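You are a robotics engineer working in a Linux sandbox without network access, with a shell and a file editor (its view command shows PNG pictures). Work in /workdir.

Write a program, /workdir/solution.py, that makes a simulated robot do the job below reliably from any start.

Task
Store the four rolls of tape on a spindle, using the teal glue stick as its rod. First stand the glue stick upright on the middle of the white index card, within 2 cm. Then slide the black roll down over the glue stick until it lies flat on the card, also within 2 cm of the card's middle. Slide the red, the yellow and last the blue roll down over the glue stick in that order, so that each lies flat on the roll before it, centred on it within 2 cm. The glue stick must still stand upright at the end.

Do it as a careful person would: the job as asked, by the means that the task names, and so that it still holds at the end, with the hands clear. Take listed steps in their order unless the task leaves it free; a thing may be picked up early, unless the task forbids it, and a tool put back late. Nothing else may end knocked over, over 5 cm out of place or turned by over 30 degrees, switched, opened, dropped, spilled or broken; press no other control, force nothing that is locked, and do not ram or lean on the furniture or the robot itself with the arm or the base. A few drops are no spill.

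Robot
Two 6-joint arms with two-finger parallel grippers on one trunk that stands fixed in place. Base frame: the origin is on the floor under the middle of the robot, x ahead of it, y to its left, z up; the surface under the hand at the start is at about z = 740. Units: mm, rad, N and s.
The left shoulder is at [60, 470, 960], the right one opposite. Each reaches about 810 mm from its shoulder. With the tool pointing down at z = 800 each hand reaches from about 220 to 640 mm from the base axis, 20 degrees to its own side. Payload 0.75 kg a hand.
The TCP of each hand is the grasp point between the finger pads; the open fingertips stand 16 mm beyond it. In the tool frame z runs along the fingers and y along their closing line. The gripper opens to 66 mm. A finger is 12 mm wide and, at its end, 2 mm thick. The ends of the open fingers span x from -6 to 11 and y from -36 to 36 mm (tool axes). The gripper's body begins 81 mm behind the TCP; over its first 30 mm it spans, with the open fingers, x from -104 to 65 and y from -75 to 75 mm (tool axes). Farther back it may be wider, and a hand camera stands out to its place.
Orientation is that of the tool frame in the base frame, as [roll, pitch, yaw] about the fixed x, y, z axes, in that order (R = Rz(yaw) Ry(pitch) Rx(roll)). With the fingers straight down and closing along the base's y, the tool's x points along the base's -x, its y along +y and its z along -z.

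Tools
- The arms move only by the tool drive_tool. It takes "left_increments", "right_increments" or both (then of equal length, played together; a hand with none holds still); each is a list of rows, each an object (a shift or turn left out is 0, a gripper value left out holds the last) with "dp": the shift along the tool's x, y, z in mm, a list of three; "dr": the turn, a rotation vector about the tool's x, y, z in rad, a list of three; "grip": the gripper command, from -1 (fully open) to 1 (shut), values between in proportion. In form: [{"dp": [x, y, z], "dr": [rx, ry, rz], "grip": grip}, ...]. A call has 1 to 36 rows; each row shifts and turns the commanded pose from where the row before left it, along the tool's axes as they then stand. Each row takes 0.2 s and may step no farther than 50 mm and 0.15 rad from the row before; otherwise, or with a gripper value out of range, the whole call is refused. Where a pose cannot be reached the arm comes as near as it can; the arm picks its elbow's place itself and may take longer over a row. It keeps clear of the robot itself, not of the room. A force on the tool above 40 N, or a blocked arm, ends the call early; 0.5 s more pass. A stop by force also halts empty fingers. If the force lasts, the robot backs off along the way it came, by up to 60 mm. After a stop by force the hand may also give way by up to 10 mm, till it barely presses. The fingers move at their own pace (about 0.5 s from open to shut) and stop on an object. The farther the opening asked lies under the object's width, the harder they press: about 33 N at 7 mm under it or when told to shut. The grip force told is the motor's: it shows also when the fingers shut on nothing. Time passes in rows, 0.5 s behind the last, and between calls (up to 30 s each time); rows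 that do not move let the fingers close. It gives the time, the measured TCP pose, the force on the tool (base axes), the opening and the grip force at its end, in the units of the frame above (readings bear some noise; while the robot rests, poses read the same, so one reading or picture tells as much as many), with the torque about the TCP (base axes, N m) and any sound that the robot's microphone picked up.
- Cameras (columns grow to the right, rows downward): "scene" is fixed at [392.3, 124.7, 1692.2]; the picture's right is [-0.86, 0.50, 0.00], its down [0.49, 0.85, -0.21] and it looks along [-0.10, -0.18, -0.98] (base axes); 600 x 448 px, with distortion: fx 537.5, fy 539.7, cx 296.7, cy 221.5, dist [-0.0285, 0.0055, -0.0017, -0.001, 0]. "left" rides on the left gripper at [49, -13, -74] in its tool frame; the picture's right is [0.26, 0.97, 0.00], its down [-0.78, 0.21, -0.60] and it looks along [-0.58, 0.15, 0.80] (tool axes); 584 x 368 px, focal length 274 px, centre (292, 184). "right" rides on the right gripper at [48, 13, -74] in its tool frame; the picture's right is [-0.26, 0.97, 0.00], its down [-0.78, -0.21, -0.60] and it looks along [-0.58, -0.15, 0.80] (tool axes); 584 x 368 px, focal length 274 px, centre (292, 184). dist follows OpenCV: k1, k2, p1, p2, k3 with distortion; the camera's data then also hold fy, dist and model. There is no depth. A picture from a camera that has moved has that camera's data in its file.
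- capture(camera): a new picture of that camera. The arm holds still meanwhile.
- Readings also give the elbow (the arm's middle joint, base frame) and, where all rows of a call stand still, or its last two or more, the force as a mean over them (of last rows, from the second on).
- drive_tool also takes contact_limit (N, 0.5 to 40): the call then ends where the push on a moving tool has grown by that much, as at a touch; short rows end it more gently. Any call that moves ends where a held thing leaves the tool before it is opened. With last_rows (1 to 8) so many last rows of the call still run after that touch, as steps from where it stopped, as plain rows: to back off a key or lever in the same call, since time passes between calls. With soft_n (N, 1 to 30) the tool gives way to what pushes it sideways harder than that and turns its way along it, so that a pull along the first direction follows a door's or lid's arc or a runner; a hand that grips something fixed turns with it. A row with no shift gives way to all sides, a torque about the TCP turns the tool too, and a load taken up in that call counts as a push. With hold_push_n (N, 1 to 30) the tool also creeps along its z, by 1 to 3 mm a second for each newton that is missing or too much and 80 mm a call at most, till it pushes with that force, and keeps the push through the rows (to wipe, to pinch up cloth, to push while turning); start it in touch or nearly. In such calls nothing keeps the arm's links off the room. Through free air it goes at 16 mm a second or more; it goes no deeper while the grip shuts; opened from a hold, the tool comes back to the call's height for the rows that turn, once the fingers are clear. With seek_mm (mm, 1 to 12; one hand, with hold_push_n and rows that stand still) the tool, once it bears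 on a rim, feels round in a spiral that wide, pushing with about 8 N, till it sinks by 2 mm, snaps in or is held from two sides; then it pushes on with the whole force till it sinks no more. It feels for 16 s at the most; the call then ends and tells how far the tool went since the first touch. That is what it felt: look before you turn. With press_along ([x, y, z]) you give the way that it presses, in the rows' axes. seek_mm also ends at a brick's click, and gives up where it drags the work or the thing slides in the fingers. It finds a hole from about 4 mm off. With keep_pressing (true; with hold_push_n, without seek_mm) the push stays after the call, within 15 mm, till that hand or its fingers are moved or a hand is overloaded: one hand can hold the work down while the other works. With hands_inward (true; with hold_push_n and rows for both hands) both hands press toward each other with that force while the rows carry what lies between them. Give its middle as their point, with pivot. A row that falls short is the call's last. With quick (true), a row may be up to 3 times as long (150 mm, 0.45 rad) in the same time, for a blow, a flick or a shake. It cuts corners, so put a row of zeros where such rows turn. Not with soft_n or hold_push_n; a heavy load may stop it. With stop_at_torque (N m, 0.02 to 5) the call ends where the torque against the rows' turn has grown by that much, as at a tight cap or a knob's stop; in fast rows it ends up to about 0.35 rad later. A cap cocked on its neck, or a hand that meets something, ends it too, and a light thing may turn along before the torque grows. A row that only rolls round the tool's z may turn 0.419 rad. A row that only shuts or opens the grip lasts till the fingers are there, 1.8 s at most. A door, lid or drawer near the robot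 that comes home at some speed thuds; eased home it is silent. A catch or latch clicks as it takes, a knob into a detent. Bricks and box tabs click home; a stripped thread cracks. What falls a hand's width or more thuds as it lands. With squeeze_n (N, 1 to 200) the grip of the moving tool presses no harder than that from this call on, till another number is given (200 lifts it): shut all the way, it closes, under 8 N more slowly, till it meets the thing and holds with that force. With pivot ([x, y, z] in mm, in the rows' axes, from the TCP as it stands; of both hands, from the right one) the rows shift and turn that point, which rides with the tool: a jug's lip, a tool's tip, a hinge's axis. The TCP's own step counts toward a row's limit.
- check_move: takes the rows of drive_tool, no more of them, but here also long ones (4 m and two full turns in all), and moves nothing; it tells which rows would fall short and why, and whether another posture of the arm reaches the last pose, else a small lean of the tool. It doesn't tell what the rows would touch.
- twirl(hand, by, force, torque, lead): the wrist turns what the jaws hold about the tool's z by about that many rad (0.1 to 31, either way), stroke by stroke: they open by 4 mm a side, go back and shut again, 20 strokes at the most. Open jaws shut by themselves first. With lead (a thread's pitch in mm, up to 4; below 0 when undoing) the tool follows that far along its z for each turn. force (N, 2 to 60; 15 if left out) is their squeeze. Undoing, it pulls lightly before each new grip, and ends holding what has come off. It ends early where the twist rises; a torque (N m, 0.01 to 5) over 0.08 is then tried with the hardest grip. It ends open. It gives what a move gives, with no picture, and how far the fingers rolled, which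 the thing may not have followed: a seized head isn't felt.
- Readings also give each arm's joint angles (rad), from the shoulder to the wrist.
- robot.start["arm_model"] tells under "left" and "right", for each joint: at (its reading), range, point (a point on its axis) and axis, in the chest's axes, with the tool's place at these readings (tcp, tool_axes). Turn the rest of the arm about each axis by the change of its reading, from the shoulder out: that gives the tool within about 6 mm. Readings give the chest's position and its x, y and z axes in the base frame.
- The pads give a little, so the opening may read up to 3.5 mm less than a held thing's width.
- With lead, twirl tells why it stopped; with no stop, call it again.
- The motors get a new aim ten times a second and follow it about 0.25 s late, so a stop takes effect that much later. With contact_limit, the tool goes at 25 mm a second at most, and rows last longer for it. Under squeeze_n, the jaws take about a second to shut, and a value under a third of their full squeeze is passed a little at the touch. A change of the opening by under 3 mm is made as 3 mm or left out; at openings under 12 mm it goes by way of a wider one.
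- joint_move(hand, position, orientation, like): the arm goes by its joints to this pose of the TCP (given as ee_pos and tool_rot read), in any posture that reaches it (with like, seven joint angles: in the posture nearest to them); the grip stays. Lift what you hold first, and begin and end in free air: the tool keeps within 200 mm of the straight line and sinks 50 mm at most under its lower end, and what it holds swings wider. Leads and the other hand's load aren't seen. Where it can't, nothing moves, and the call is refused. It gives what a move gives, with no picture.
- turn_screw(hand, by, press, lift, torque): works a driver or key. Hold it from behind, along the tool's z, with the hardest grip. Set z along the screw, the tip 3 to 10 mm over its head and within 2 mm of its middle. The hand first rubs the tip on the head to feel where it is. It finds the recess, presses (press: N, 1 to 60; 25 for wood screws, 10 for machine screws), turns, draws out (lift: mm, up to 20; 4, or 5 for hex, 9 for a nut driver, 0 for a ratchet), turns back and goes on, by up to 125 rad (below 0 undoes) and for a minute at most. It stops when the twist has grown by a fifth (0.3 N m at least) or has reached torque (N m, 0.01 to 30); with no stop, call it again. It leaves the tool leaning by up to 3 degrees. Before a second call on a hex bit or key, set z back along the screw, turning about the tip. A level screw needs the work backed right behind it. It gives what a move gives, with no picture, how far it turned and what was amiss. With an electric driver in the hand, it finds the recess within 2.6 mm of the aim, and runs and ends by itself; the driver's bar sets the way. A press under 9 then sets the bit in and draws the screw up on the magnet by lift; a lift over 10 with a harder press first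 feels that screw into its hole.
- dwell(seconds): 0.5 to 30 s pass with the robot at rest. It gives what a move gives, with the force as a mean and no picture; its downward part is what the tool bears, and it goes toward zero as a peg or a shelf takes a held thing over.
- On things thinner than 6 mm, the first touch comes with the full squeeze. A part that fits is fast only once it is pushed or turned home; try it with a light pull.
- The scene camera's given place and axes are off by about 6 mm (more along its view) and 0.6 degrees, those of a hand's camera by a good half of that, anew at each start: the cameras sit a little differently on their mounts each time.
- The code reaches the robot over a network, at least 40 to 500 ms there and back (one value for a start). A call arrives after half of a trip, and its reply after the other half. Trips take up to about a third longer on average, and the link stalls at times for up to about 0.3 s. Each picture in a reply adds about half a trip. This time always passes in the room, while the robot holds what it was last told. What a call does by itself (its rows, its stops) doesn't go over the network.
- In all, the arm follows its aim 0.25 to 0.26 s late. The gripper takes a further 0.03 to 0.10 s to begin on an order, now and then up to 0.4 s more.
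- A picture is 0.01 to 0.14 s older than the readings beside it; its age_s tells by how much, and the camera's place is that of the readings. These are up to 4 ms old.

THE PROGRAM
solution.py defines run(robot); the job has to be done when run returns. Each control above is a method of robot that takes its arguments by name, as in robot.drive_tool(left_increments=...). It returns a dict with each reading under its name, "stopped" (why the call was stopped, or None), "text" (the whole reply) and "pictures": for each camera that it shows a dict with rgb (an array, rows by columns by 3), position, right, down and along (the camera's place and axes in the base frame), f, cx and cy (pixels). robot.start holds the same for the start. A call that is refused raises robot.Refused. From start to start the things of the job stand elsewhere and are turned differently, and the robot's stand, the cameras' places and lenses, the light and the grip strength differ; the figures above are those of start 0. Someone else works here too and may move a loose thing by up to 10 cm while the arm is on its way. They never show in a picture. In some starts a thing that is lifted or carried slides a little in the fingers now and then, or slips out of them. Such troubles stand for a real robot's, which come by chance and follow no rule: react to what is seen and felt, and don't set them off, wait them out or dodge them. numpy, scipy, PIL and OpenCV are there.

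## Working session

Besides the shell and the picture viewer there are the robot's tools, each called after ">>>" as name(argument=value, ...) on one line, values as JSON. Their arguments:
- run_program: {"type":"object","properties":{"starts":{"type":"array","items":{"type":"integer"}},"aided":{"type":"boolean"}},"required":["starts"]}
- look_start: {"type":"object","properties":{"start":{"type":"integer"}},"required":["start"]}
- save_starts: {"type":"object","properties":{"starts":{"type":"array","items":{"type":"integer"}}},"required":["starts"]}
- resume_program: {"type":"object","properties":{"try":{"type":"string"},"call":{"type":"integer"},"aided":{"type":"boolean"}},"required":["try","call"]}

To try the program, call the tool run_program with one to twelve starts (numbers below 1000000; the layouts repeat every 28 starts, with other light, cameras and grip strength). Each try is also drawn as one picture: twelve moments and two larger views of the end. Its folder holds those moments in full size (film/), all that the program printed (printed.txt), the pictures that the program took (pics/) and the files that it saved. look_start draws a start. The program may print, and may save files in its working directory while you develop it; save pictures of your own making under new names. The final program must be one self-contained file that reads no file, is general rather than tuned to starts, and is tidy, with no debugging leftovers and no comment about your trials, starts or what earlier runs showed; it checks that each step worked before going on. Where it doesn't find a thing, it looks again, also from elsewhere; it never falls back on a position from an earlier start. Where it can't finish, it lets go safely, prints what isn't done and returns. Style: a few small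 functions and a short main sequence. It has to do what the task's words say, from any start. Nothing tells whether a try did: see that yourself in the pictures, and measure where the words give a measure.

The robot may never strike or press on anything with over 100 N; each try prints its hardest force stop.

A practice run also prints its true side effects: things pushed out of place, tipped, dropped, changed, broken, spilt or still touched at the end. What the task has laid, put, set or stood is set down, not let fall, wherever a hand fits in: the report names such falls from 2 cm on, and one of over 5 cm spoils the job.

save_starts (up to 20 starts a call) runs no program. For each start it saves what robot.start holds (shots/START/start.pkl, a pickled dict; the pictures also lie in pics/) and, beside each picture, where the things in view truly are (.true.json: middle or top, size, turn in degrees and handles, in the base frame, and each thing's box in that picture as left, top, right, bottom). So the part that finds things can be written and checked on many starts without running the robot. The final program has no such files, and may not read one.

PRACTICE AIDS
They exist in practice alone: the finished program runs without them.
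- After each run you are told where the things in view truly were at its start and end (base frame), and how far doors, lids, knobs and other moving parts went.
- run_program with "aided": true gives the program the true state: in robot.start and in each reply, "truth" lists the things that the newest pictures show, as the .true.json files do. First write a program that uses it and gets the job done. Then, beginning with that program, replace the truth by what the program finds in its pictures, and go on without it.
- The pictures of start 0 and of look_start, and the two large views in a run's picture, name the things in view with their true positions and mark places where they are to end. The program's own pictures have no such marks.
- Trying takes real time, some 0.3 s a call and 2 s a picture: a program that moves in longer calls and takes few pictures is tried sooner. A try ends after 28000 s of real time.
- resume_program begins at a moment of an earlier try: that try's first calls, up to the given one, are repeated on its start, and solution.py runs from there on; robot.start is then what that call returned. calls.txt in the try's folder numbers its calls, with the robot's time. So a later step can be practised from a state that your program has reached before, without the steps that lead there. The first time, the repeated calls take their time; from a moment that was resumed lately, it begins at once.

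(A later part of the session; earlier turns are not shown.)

View /tmp/ends.png

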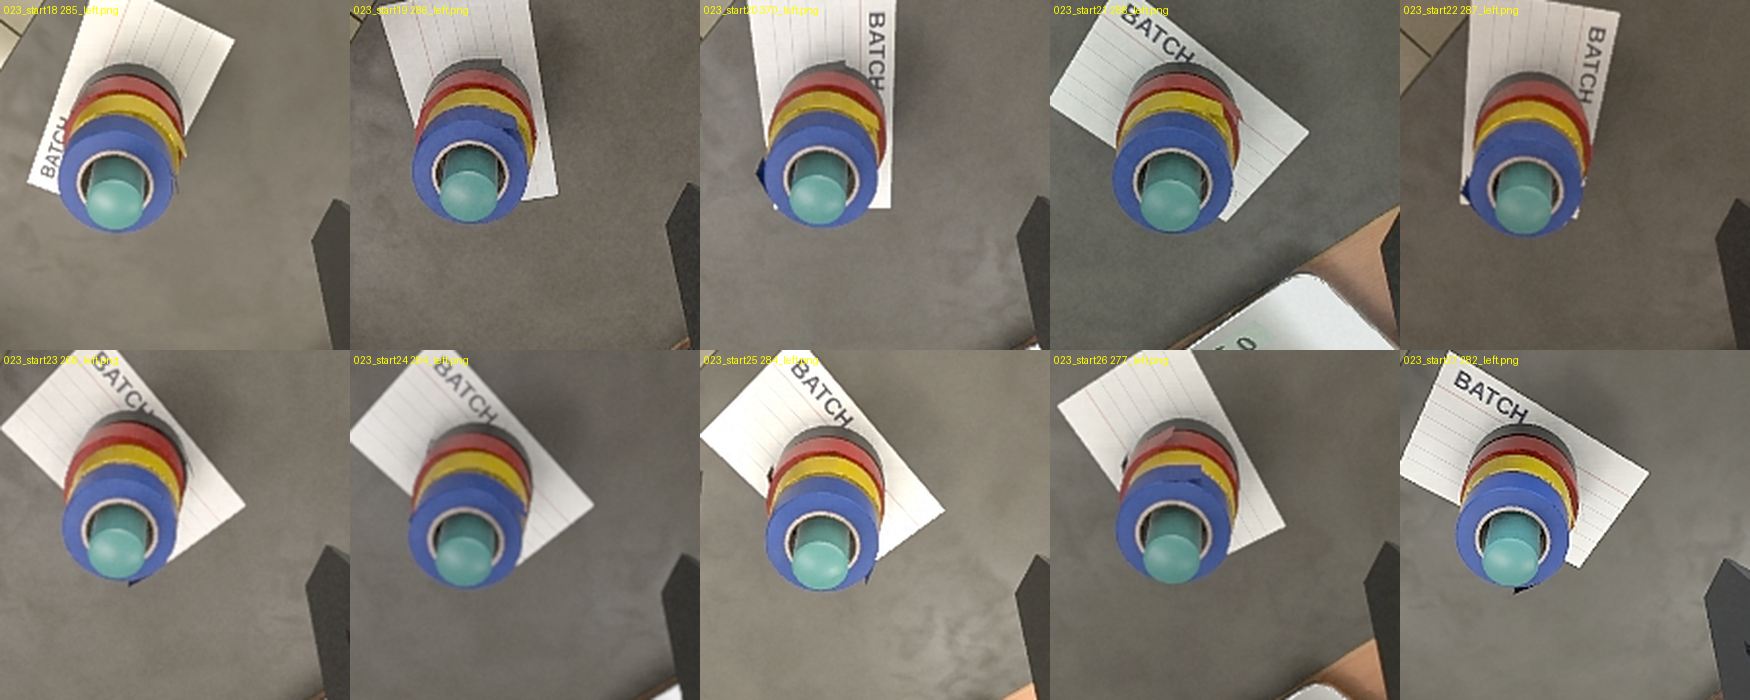

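```bash
cd /workdir && cat src/a_head.py src/c_arm.py; cat build.sh
```

```text
"""Stand the glue stick on the index card and slide four rolls of tape down over it.

The scene camera tells roughly where things are. Each arm is calibrated on the card, and its
own camera then guides every grasp and every fit. Poses are 4 x 4 matrices in mm; a thing's
pose has its origin in the middle of its underside and z along its own axis.
"""
from collections import namedtuple
from contextlib import suppress
from functools import partial
from itertools import islice, product

import cv2
import numpy as np
from numpy.linalg import inv, norm
from scipy.ndimage import label, map_coordinates
from scipy.optimize import least_squares
from scipy.spatial.transform import Rotation

Thing = namedtuple("Thing", "name colour radius height pinch")  # pinch: height of the grasp

X, Y, Z = np.eye(3)
TABLE = 740.0
CARD_HALF = np.array([63.5, 38.1, 0.0])
LABEL_LOW, LABEL_HIGH, CAP_RIM = 10.0, 50.5, 94.5
ROLL_HEIGHT, HOLE_RADIUS, CORE_RADIUS = 19.0, 16.0, 17.9
TUB_TOP, TUB_RIM = TABLE + 130, 25.0
CARD = Thing("index card", "white", 74.0, 0.0, None)
STICK = Thing("glue stick", "teal", 12.3, 97.0, 41.0)  # pinched by its body, below the cap
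ROLLS = [Thing("black roll", "black", 31.5, ROLL_HEIGHT, 12.0),  # the palm must clear the stick
         Thing("red roll", "red", 31.5, ROLL_HEIGHT, 10.0),
         Thing("yellow roll", "yellow", 28.0, ROLL_HEIGHT, 10.0),
         Thing("blue roll", "blue", 27.0, ROLL_HEIGHT, 10.0)]


class Setback(Exception):
    """A step did not work out."""


def require(condition, trouble):
    if not condition:
        raise Setback(trouble)


# ---------------------------------------------------------------- geometry

def turn(vector):
    return Rotation.from_rotvec(vector).as_matrix()


def pose(place=(0, 0, 0), axes=np.eye(3)):
    result = np.eye(4)
    result[:3, :3], result[:3, 3] = axes, place
    return result


def place(frame):
    return frame[:3, 3]


def apply(frame, points):
    return points @ frame[:3, :3].T + place(frame)


def moved(frame, shift, spin=(0, 0, 0)):
    """The frame shifted, and turned about its own origin, in base axes."""
    return pose(place(frame) + shift, turn(spin) @ frame[:3, :3])


def lifted(frame, height):
    return moved(frame, (height - frame[2, 3]) * Z)


def gap(start, goal):
    """The shift and the turn that take start to goal."""
    spin = Rotation.from_matrix(goal[:3, :3] @ start[:3, :3].T).as_rotvec()
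    return place(goal) - place(start), spin


def at_height(point, height):
    return np.array([point[0], point[1], height])


def apart(a, b):
    """Level distance between two points."""
    return norm((a - b)[..., :2], axis=-1)


def lean(frame):
    """Angle between a thing's axis and the vertical."""
    return np.arccos(np.clip(frame[2, 2], -1, 1))


def circle(radius, height=0.0, count=60):
    angles = np.arange(count) * 2 * np.pi / count
    return np.c_[radius * np.cos(angles), radius * np.sin(angles), np.full(count, height)]


def cylinder(radius, low, high):
    return np.vstack([circle(radius, low), circle(radius, high)])


# ---------------------------------------------------------------- moving

JOINTS = [0, 1, 3, 4, 5, 6]
SAG = np.array([0, -7, 0, 0, 0, 0]) * 1e-3
FRICTION = np.array([2.3, 19, 6.5, 1.5, 2.5, 1.5]) * 1e-3
TRAVEL_HEIGHT = TABLE + 150
WRIST, REACH = -200 * Z, 580.0


class Arm:
    """An arm with its hand and camera.

    The readings are corrected by calibrated joint offsets, and each command leads the joints
    by their sag and friction, which are learnt as the arm moves.
    """

    def __init__(self, robot, side):
        self.robot, self.side = robot, side
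        model, chest = robot.start["arm_model"][side], np.array(robot.start["chest position"])
        self.axes = np.array([axis / norm(axis) for axis in np.array(model["axis"])[JOINTS]])
        self.pivots = np.array(model["point"])[JOINTS] + chest
        self.shoulder = self.pivots[1]
        self.rest = np.array(model["at"])[JOINTS]
        self.rest_tool = pose(model["tcp"] + chest,
                              Rotation.from_matrix(np.transpose(model["tool_axes"])).as_matrix())
        self.offsets, self.shift = np.zeros(6), np.zeros(3)
        self.sag, self.friction = SAG, FRICTION
        self.read(robot.start)
        self.command, self.first_joints = self.tool, self.joints
        self.mount = inv(self.tool) @ stated_camera(robot.start["pictures"][side])
        self.load = self.held = self.source = None

    def chain(self, joints):
        """The tool's pose and its Jacobian at these joint angles."""
        frame, axes, pivots = np.eye(4), [], []
        for axis, pivot, angle in zip(self.axes, self.pivots, joints - self.rest):
            axes.append(frame[:3, :3] @ axis)
            pivots.append(apply(frame, pivot))
            spin = turn(axis * angle)
            frame = frame @ pose(pivot - spin @ pivot, spin)
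        tool = frame @ self.rest_tool
        return tool, np.hstack([np.cross(axes, place(tool) - pivots), axes]).T

    def solve(self, goal, joints):
        for _ in range(30):
            tool, jacobian = self.chain(joints)
            step = np.linalg.lstsq(jacobian, np.concatenate(gap(tool, goal)), rcond=3e-5)[0]
            joints = joints + step / max(1, np.abs(step).max() / 0.4)
            if np.abs(step).max() < 1e-4:
                break
        return (joints + np.pi) % (2 * np.pi) - np.pi

    def joints_for(self, goal, near=(0, 0.5, 1.3, 0, 1.3, 0)):
        return self.solve(moved(goal, -self.shift), near + self.offsets) - self.offsets

    def tool_at(self, joints):
        return moved(self.chain(joints + self.offsets)[0], self.shift)

    def read(self, reply):
        def reading(name):
            return np.array(reply[f"{self.side}_{name}"])

        axes = Rotation.from_euler("xyz", reading("tool_rot")).as_matrix()
        self.joints = self.solve(pose(reading("ee_pos"), axes), reading("joint angles")[JOINTS])
        self.tool = self.tool_at(self.joints)
        self.opening, self.push = reading("grip_width"), reading("ft_force")[2]

    def adopt(self, offsets, shift, mount):
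        self.offsets, self.shift, self.mount = offsets, shift, mount
        self.tool = self.tool_at(self.joints)

    def look(self):
        picture = self.robot.capture(camera=self.side)["pictures"][self.side]
        note("look", side=self.side, picture=picture, tool=self.tool, mount=self.mount, joints=self.joints, opening=self.opening)  #DEV
        return View(picture, self.tool @ self.mount)

    def first_look(self):
        picture = self.robot.start["pictures"][self.side]
        return View(picture, self.tool_at(self.first_joints) @ self.mount)

    def stance(self, point, yaw=0.0, tilt=0.0):
        """Tool pose at a point: yaw from the line out of the shoulder, fingers tilted forward."""
        out = point - self.shoulder
        heading = turn((np.arctan2(out[1], out[0]) + yaw) * Z)
        return pose(point, heading @ turn((np.pi - tilt) * Y))

    def reaches(self, goal):
        """Whether the elbow stays bent: a stretched arm reads its friction as a great force."""
        return norm(apply(goal, WRIST) - self.shift - self.shoulder) < REACH

    def drawn_in(self, goal):
        """The goal, brought toward the shoulder as far as the reach demands."""
        while not self.reaches(goal):
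            goal = moved(goal, 0.005 * at_height(self.shoulder - place(goal), 0))
        return goal

    def rows(self, poses):
        steps = [gap(pose(), inv(a) @ b) for a, b in zip([self.command] + poses, poses)]
        return [{"dp": list(dp), "dr": list(dr)} for dp, dr in steps]

    def allows(self, *goals):
        """Whether the arm can take these poses in turn, wrist bent and clear of the robot."""
        inward = at_height(0.1 * (self.shoulder - place(goals[0])), TABLE + 210 - goals[0][2, 3])
        high = self.joints_for(moved(goals[0], inward))
        path = [(self.joints + high) / 2, high]
        path += [self.joints_for(moved(goal, -6 * X - 8 * Z)) for goal in goals]
        if any(joints[4] < 0.35 or np.abs(joints).max() > 2.85 for joints in path[2:]):
            return False
        rows = self.rows([self.chain(joints)[0] for joints in path])
        reply = self.robot.check_move(**{f"{self.side}_increments": rows})
        note("check", side=self.side, text=reply["text"])  #DEV
        return "short" not in reply["text"]

    def drive(self, rows, **options):
        try:
            reply = self.robot.drive_tool(**{f"{self.side}_increments": rows}, **options)
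        except self.robot.Refused as refusal:
            raise Setback(f"a move of the {self.side} arm was refused") from refusal
        self.read(reply)
        return reply

    def follow(self, path, learn=True):
        """Drive through joint angles that begin at the present ones."""
        way = np.clip(np.diff(path, axis=0) / 3e-4, -1, 1)
        lead = way * self.friction
        aims = [path[0] + 0.7 * lead[0], *(path[1:] + lead),
                *(path[-1] + share * lead[-1] for share in (1, 1, 0.3))]
        poses = [self.chain(aim + self.sag)[0] for aim in aims]
        for first in range(0, len(poses), 36):
            reply = self.drive(self.rows(poses[first:first + 36]))
            self.command = poses[first:first + 36][-1]
            note("move", side=self.side, tool=self.tool, goal=self.tool_at(path[-1]), push=self.push, opening=self.opening, joints=self.joints, sag=self.sag, friction=self.friction)  #DEV
            if reply["stopped"] or "out of reach" in reply["text"]:
                self.command, self.sag = self.chain(self.joints)[0], SAG
                if reply["stopped"] or norm(gap(self.tool, self.tool_at(path[-1]))[0]) > 20:
                    raise Setback(f"the {self.side} arm was stopped on its way")
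                return
        if learn:
            self.learn_from(path[-1] - self.joints, way[-1])

    def learn_from(self, miss, way):
        """Adapt sag and friction to what a move through free air has missed."""
        if self.push > 20:
            self.sag = SAG
            raise Setback(f"the {self.side} hand met something")
        miss = np.clip(miss, -0.012, 0.012)
        self.sag = self.sag + 0.4 * miss
        self.friction = np.clip(self.friction + 0.15 * miss * way, 0.4 * FRICTION, 2 * FRICTION)

    def move(self, goal, pace=25.0, learn=True):
        """Go in a straight line, by at most pace mm a row."""
        end, shift = self.joints_for(goal), place(goal) - place(self.tool)
        count = int(1.6 * max(norm(shift) / pace, norm(end - self.joints) / 0.09)) + 2
        path = [self.joints]
        for share in 0.5 - 0.5 * np.cos(np.linspace(0, np.pi, count + 1)[1:]):
            axes = self.tool_at(self.joints + share * (end - self.joints))[:3, :3]
            path.append(self.joints_for(pose(place(self.tool) + share * shift, axes), path[-1]))
        self.follow(np.array(path), learn)

    def trim(self, goal, within=0.7):
        """Take out what a move has missed, sparing the stiff joints where that will do."""
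        weights = np.array([1, 1, 0.4, 40, 40, 40])
        for patience in (1, 1, 1, 1, 1, 1.3, 1.3, 1.6, 1.6, 2, 2, 3):
            miss = np.concatenate(gap(self.tool, goal))
            if norm(miss[:3] * [1, 1, 0.3]) < within * patience:
                return
            jacobian = self.chain(self.joints + self.offsets)[1] * weights[:, None]
            used = np.abs(self.joints_for(goal) - self.joints) >= [0, 0.005, 0.005, 0.006, 0, 0.01]
            step = np.linalg.lstsq(jacobian * used, miss * weights, rcond=0.02)[0]
            self.follow(self.joints + np.outer([0, 0.5, 1], step / max(1, norm(step) / 0.08)))
        raise Setback(f"the {self.side} hand does not get to its place")

    def settle(self, goal, pace=25.0, within=0.7):
        if norm(gap(self.tool, goal)[0]) > 3 or norm(gap(self.tool, goal)[1]) > 0.02:
            self.move(goal, pace)
        self.trim(goal, within)

    def rise(self, height=TRAVEL_HEIGHT, pace=12.0):
        if self.tool[2, 3] < height - 10:
            self.move(lifted(self.tool, height), pace)

    def grip(self, opening, squeeze=200):
        self.drive([{"grip": 1 - opening / 33}, {}], squeeze_n=squeeze)
        note("grip", side=self.side, tool=self.tool, push=self.push, opening=self.opening)  #DEV

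    def holds(self):
        return self.load is not None and abs(self.opening + 1 - 2 * self.load.radius) < 5

    def release(self):
        self.load = None
        self.grip(66)

    def park(self):
        goal = self.stance(self.shoulder * [1, 1.04, 1] + [270, 0, 50])
        if norm(gap(self.tool, goal)[0]) > 40:
            self.rise()
            self.move(goal, 35)


#!/bin/sh
cd /workdir
if [ "$1" = final ]; then cat src/[a-y]_*.py | grep -v '#DEV' > solution.py; else cat src/[a-z]_*.py > solution.py; fi
python3 -c "import ast;ast.parse(open('solution.py').read())" && wc -l solution.py
```

```bash
cd /workdir && python3 - <<'EOF'
import glob, os
from PIL import Image, ImageDraw
rows = [(18,153),(19,196),(21,95),(22,199),(24,204),(26,226),(27,98)]
W,H = 290,183
S = Image.new('RGB', (W*6, H*len(rows)))
for r,(s,lo) in enumerate(rows):
    fs = [f for f in sorted(glob.glob(f'/workdir/runs/023_start{s}/pics/*.png')) if int(os.path.basename(f)[:3])>=lo][:6]
    for i,f in enumerate(fs):
        im = Image.open(f).convert('RGB').point(lambda v: int(255 * (v / 255) ** 0.7)).resize((W,H))
        ImageDraw.Draw(im).text((4, 4), f'{s} ' + os.path.basename(f), fill=(255, 255, 0))
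        S.paste(im,(i*W,r*H))
S.save('/tmp/ev.png')
EOF
sed -n 80,100p runs/023_start21/calls.txt
```

```text
80 206.4 s capture
81 209.3 s drive_tool
82 211.2 s drive_tool
83 213.2 s drive_tool
84 215.1 s drive_tool
85 216.9 s drive_tool
86 218.8 s drive_tool
87 218.9 s capture
88 222.6 s drive_tool
89 224.4 s drive_tool
90 225.7 s drive_tool
91 225.9 s capture
92 230.2 s drive_tool
93 231.7 s drive_tool
94 234.8 s drive_tool
95 235.8 s drive_tool
96 242.9 s drive_tool
97 243.1 s capture
98 246.2 s check_move
99 246.3 s check_move
100 254.3 s drive_tool
```

View /tmp/ev.png

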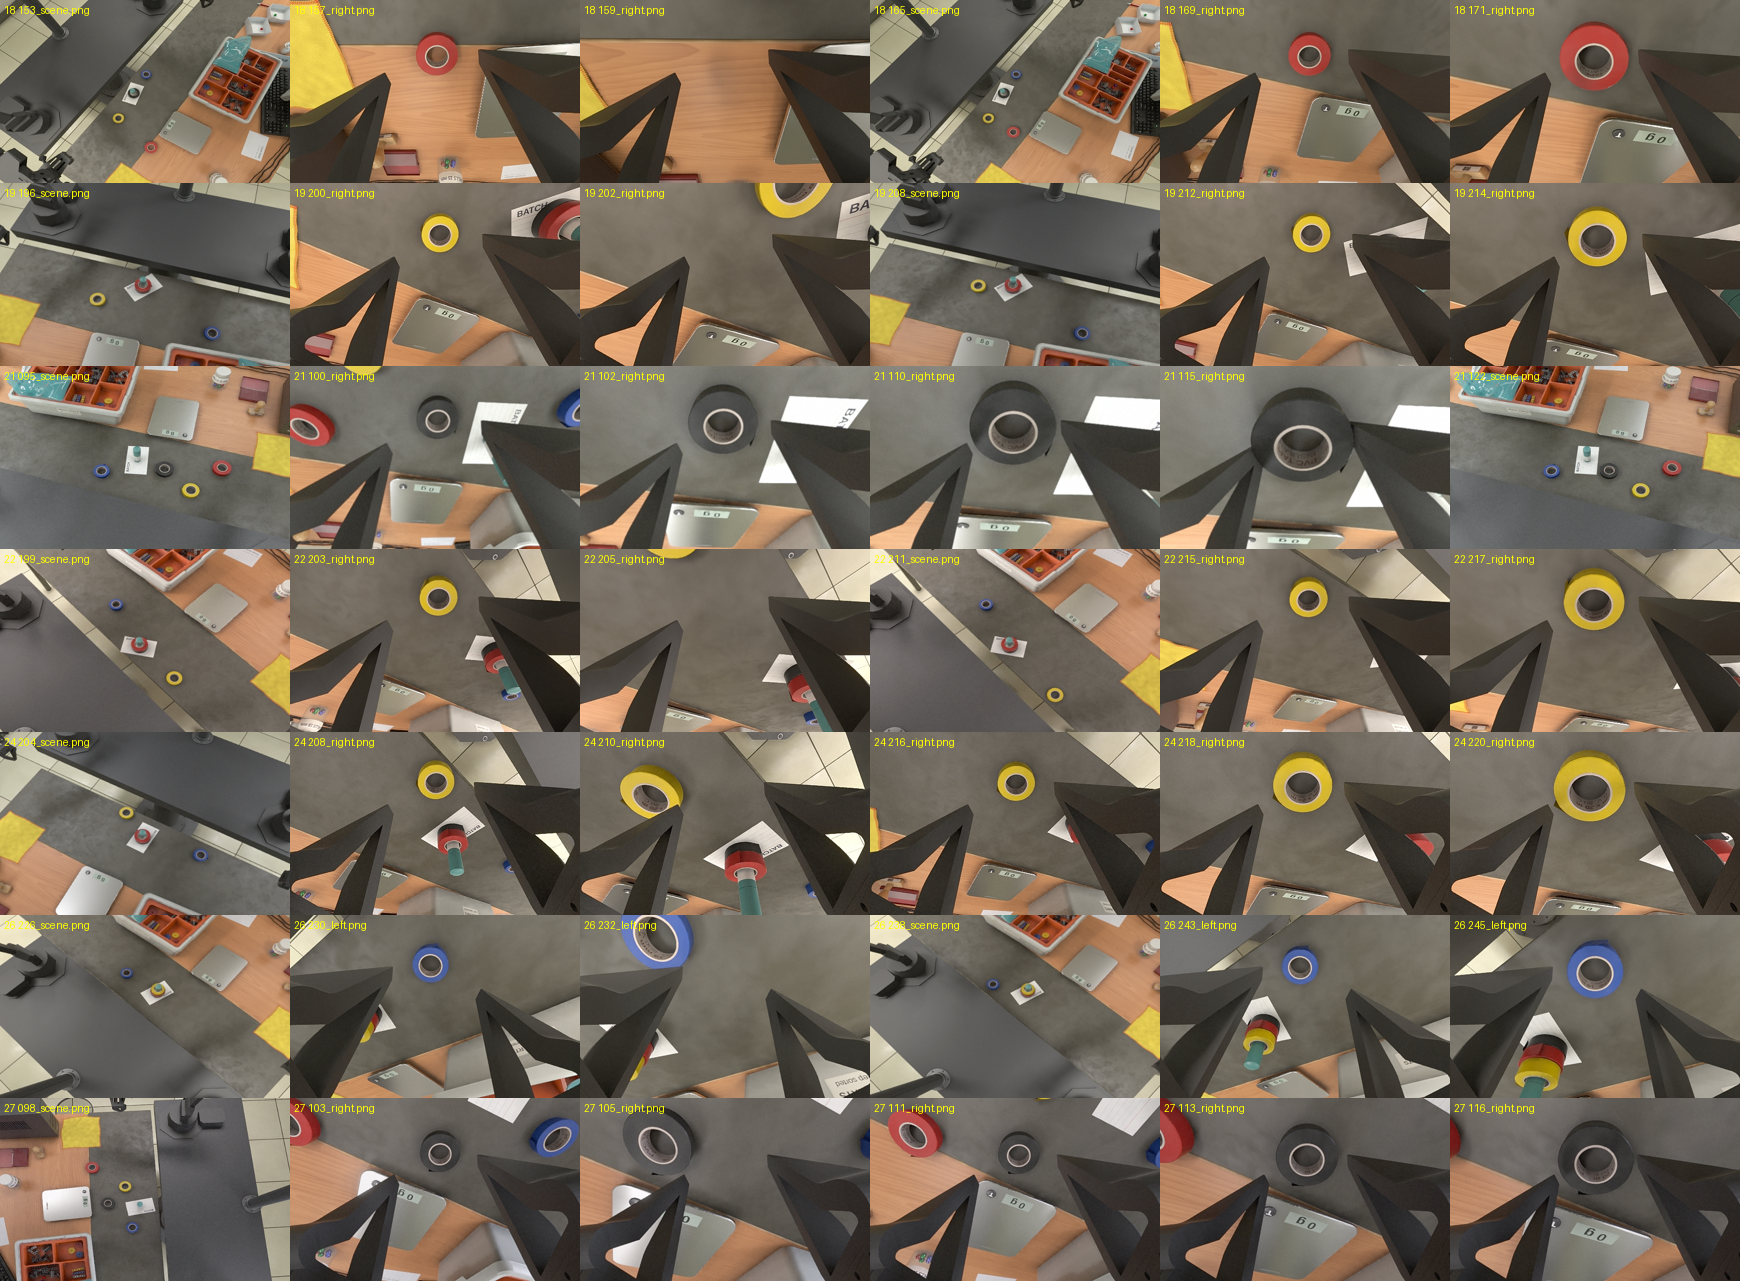

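```bash
cd /workdir && cp solution.py final_023.py && sed -n 150,170p runs/023_start20/calls.txt && cat > solution.py <<'EOF'
def run(robot):
    print("STOPPED:", robot.start["stopped"])
    print(robot.start["text"][:1800])
EOF
```

```text
150 391.1 s capture
151 393.9 s drive_tool
152 395.7 s drive_tool
153 397.5 s drive_tool
154 399.3 s drive_tool
155 399.3 s capture
156 402.7 s drive_tool
157 403.9 s drive_tool
158 404.0 s capture
159 408.5 s drive_tool
160 409.9 s drive_tool
161 412.5 s drive_tool
162 413.5 s drive_tool
163 421.3 s drive_tool
164 422.3 s drive_tool
165 429.3 s drive_tool
166 429.4 s capture
167 439.0 s drive_tool
168 439.1 s capture
169 447.4 s drive_tool
170 454.0 s drive_tool
```

>>> resume_program(try="023_start20", call=90)

```text
start 20: the program ran to its end; ended at 220 s after 0 calls; force stops 0; side effects: none; picture: runs/024_start20/film.png
truly, at the start (base frame, mm): glue stick middle [470.0, 100.0, 781.0], turned -90.0 degrees; index card middle [316.0, 20.0, 740.0], turned -44.0 degrees; insulating tape roll middle [442.0, -54.0, 749.0], turned 10.0 degrees; insulating tape roll middle [584.0, -250.0, 749.0], turned 64.0 degrees; insulating tape roll middle [353.0, -122.0, 749.0], turned -25.0 degrees; insulating tape roll middle [377.0, 198.0, 749.0], turned 149.0 degrees; glue stick cap middle [470.0, 100.0, 820.0], turned -90.0 degrees; large gear wheel middle [591.0, 205.0, 825.0], turned -90.0 degrees; large gear wheel middle [595.0, 159.0, 825.0], turned -90.0 degrees; five-hole strut middle [596.0, 275.0, 826.0], turned 10.0 degrees; large gear wheel middle [623.0, 184.0, 825.0], turned -90.0 degrees; five-hole strut middle [595.0, 291.0, 826.0], turned 7.0 degrees; five-hole strut middle [594.0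, 307.0, 826.0], turned 4.0 degrees; plastic bag middle [584.0, 426.0, 886.0]; sorting tray middle [677.0, 322.0, 840.0], turned -86.0 degrees; bent strut middle [692.0, 289.0, 836.0], turned 91.0 degrees
truly, at the end (base frame, mm): glue stick middle [317.0, 19.0, 781.0], turned -135.0 degrees; index card middle [316.0, 20.0, 740.0], turned -44.0 degrees; insulating tape roll middle [443.0, -62.0, 749.0], turned 7.0 degrees; insulating tape roll middle [584.0, -250.0, 749.0], turned 64.0 degrees; insulating tape roll middle [353.0, -122.0, 749.0], turned -25.0 degrees; insulating tape roll middle [377.0, 198.0, 749.0], turned 149.0 degrees; glue stick cap middle [317.0, 19.0, 820.0], turned -135.0 degrees; kitchen scale tare button middle [578.0, -121.0, 759.0], slid to -0.0 (shut 0.0, open 2.0); kitchen scale middle [660.0, -60.0, 749.0], turned -86.0 degrees; large gear wheel middle [595.0, 159.0, 825.0], turned -90.0 degrees; large gear wheel middle [591.0, 205.0, 825.0], turned -90.0 degrees; large gear wheel middle [623.0, 184.0, 825.0], turned -90.0 degrees; plastic bag middle [584.0, 426.0, 886.0]; four-hole strut middle [716.0, 155.0, 826.0], turned 2.0 degrees; five-hole strut middle [596.0, 275.0, 826.0], turned 10.0 degrees; square axle middle [729.0, 172.0, 831.0], turned 47.0 degrees
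truly, parts that move: kitchen scale tare button slides from 0 (shut) to 2 (open) mm: -0 at the start, -0 to -0 on the way, -0 at the end
STOPPED: stopped in row 12 (right hand): the held thing left the tool; the commanded pose is now the measured one
time_s: 219.5
left_ee_pos: [317.6, 490.7, 1010.9]
left_tool_rot: [3.138, -0.05, 3.133]
left_ft_force: [0.1, -0.3, 0.4]
left_moment: [-0.04, -0.04, -0.03]
left_grip_width: 65.9
left_grasp_force: 0.1
left_joint angles: [-0.073, -0.283, 0.0, 2.035, -0.007, 1.44, -0.082]
left_elbow: [34.2, 468.1, 1265.0]
right_ee_pos: [443.5, -50.3, 827.4]
right_tool_rot: [-3.089, -0.012, -2.318]
right_ft_force: [-11.9, -14.0, -2.4]
right_moment: [0.33, -0.18, 0.01]
right_grip_width: 0.0
right_grasp_force: 26.1
right_joint angles: [0.848, 0.941, 0.0, 0.836, -0.052, 1.379, 0.035]
right_elbow: [244.0, -261.9, 1088.8]
right joints allow a turn about the tool's z of: [2.967, -2.967]
chest position: [0.0, 0.0, 959.9]
chest axes: [[1.0, 0.0, 0.0], [0.0, 1.0, 0.0], [0.0, 0.0, 1.0]]
stopped in row 12 (right hand): the held thing left the tool; the commanded pose is now the measured one
```

>>> resume_program(try="023_start21", call=92)

```text
start 21: the program ran to its end; ended at 230 s after 0 calls; force stops 0; side effects: none; picture: runs/025_start21/film.png
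truly, at the start (base frame, mm): glue stick middle [420.0, 100.0, 781.0], turned -90.0 degrees; index card middle [374.0, 15.0, 740.0], turned 12.0 degrees; insulating tape roll middle [356.0, -89.0, 749.0], turned -21.0 degrees; insulating tape roll middle [417.0, -278.0, 749.0], turned -50.0 degrees; insulating tape roll middle [293.0, -195.0, 749.0], turned -5.0 degrees; insulating tape roll middle [285.0, 114.0, 749.0], turned -88.0 degrees; glue stick cap middle [420.0, 100.0, 820.0], turned -90.0 degrees; kitchen scale tare button middle [528.0, -121.0, 759.0], slid to -0.0 (shut 0.0, open 2.0); large gear wheel middle [573.0, 184.0, 825.0], turned -90.0 degrees; five-hole strut middle [546.0, 275.0, 826.0], turned 10.0 degrees; five-hole strut middle [545.0, 291.0, 826.0], turned 7.0 degrees; kitchen scale middle [610.0, -60.0, 749.0], turned -86.0 degrees; five-hole strut middle [544.0, 307.0, 826.0], turned 4.0 degrees; dust cloth middle [543.0, -476.0, 741.0], its own corners [[447.0, -382.0, 741.0], [446.0, -569.0, 742.0], [632.0, -563.0, 744.0], [634.0, -376.0, 743.0]], 95% lying open; square axle middle [679.0, 172.0, 831.0], turned 47.0 degrees; bent strut middle [678.0, 170.0, 826.0], turned 125.0 degrees
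truly, at the end (base frame, mm): glue stick middle [374.0, 14.0, 781.0], turned -136.0 degrees; index card middle [374.0, 15.0, 740.0], turned 12.0 degrees; insulating tape roll middle [344.0, -74.0, 749.0], turned -20.0 degrees; insulating tape roll middle [417.0, -278.0, 749.0], turned -50.0 degrees; insulating tape roll middle [293.0, -195.0, 749.0], turned -5.0 degrees; insulating tape roll middle [285.0, 114.0, 749.0], turned -88.0 degrees; glue stick cap middle [374.0, 14.0, 820.0], turned -136.0 degrees; plastic bag middle [534.0, 426.0, 886.0]; large gear wheel middle [522.0, 465.0, 825.0], turned -90.0 degrees; kitchen scale middle [610.0, -60.0, 749.0], turned -86.0 degrees; large gear wheel middle [545.0, 159.0, 825.0], turned -90.0 degrees; five-hole strut middle [544.0, 307.0, 826.0], turned 4.0 degrees; five-hole strut middle [545.0, 291.0, 826.0], turned 7.0 degrees; large gear wheel middle [541.0, 205.0, 825.0], turned -90.0 degrees; large gear wheel middle [573.0, 184.0, 825.0], turned -90.0 degrees; small model wheel middle [625.0, 447.0, 831.0], turned -90.0 degrees
truly, parts that move: kitchen scale tare button slides from 0 (shut) to 2 (open) mm: -0 at the start, -0 to -0 on the way, -0 at the end
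STOPPED: stopped in row 15 (right hand): the held thing left the tool; the commanded pose is now the measured one
time_s: 230.2
left_ee_pos: [328.5, 488.8, 1014.6]
left_tool_rot: [3.141, 0.033, -3.059]
left_ft_force: [-1.2, 0.1, -1.8]
left_moment: [0.01, -0.28, 0.03]
left_grip_width: 65.7
left_grasp_force: 0.1
left_joint angles: [-0.07, -0.305, 0.0, 2.042, 0.0, 1.372, 0.012]
left_elbow: [26.8, 467.9, 1263.9]
right_ee_pos: [358.3, -86.2, 863.9]
right_tool_rot: [-3.088, 0.117, -2.578]
right_ft_force: [1.1, 2.9, 1.2]
right_moment: [-0.35, 0.1, -0.02]
right_grip_width: 0.0
right_grasp_force: 22.1
right_joint angles: [0.949, 0.51, 0.0, 1.511, -0.11, 1.035, 0.438]
right_elbow: [175.9, -309.0, 1193.0]
right joints allow a turn about the tool's z of: [2.618, -3.491]
chest position: [-0.0, 0.0, 960.0]
chest axes: [[1.0, 0.0, 0.0], [0.0, 1.0, 0.0], [0.0, 0.0, 1.0]]
stopped in row 15 (right hand): the held thing left the tool; the commanded pose is now the measured one
```

```bash
cd /workdir && cp final_023.py solution.py && md5sum solution.py
```

```text
a821f368cf69e867a5de22d7366266f8  solution.py
```

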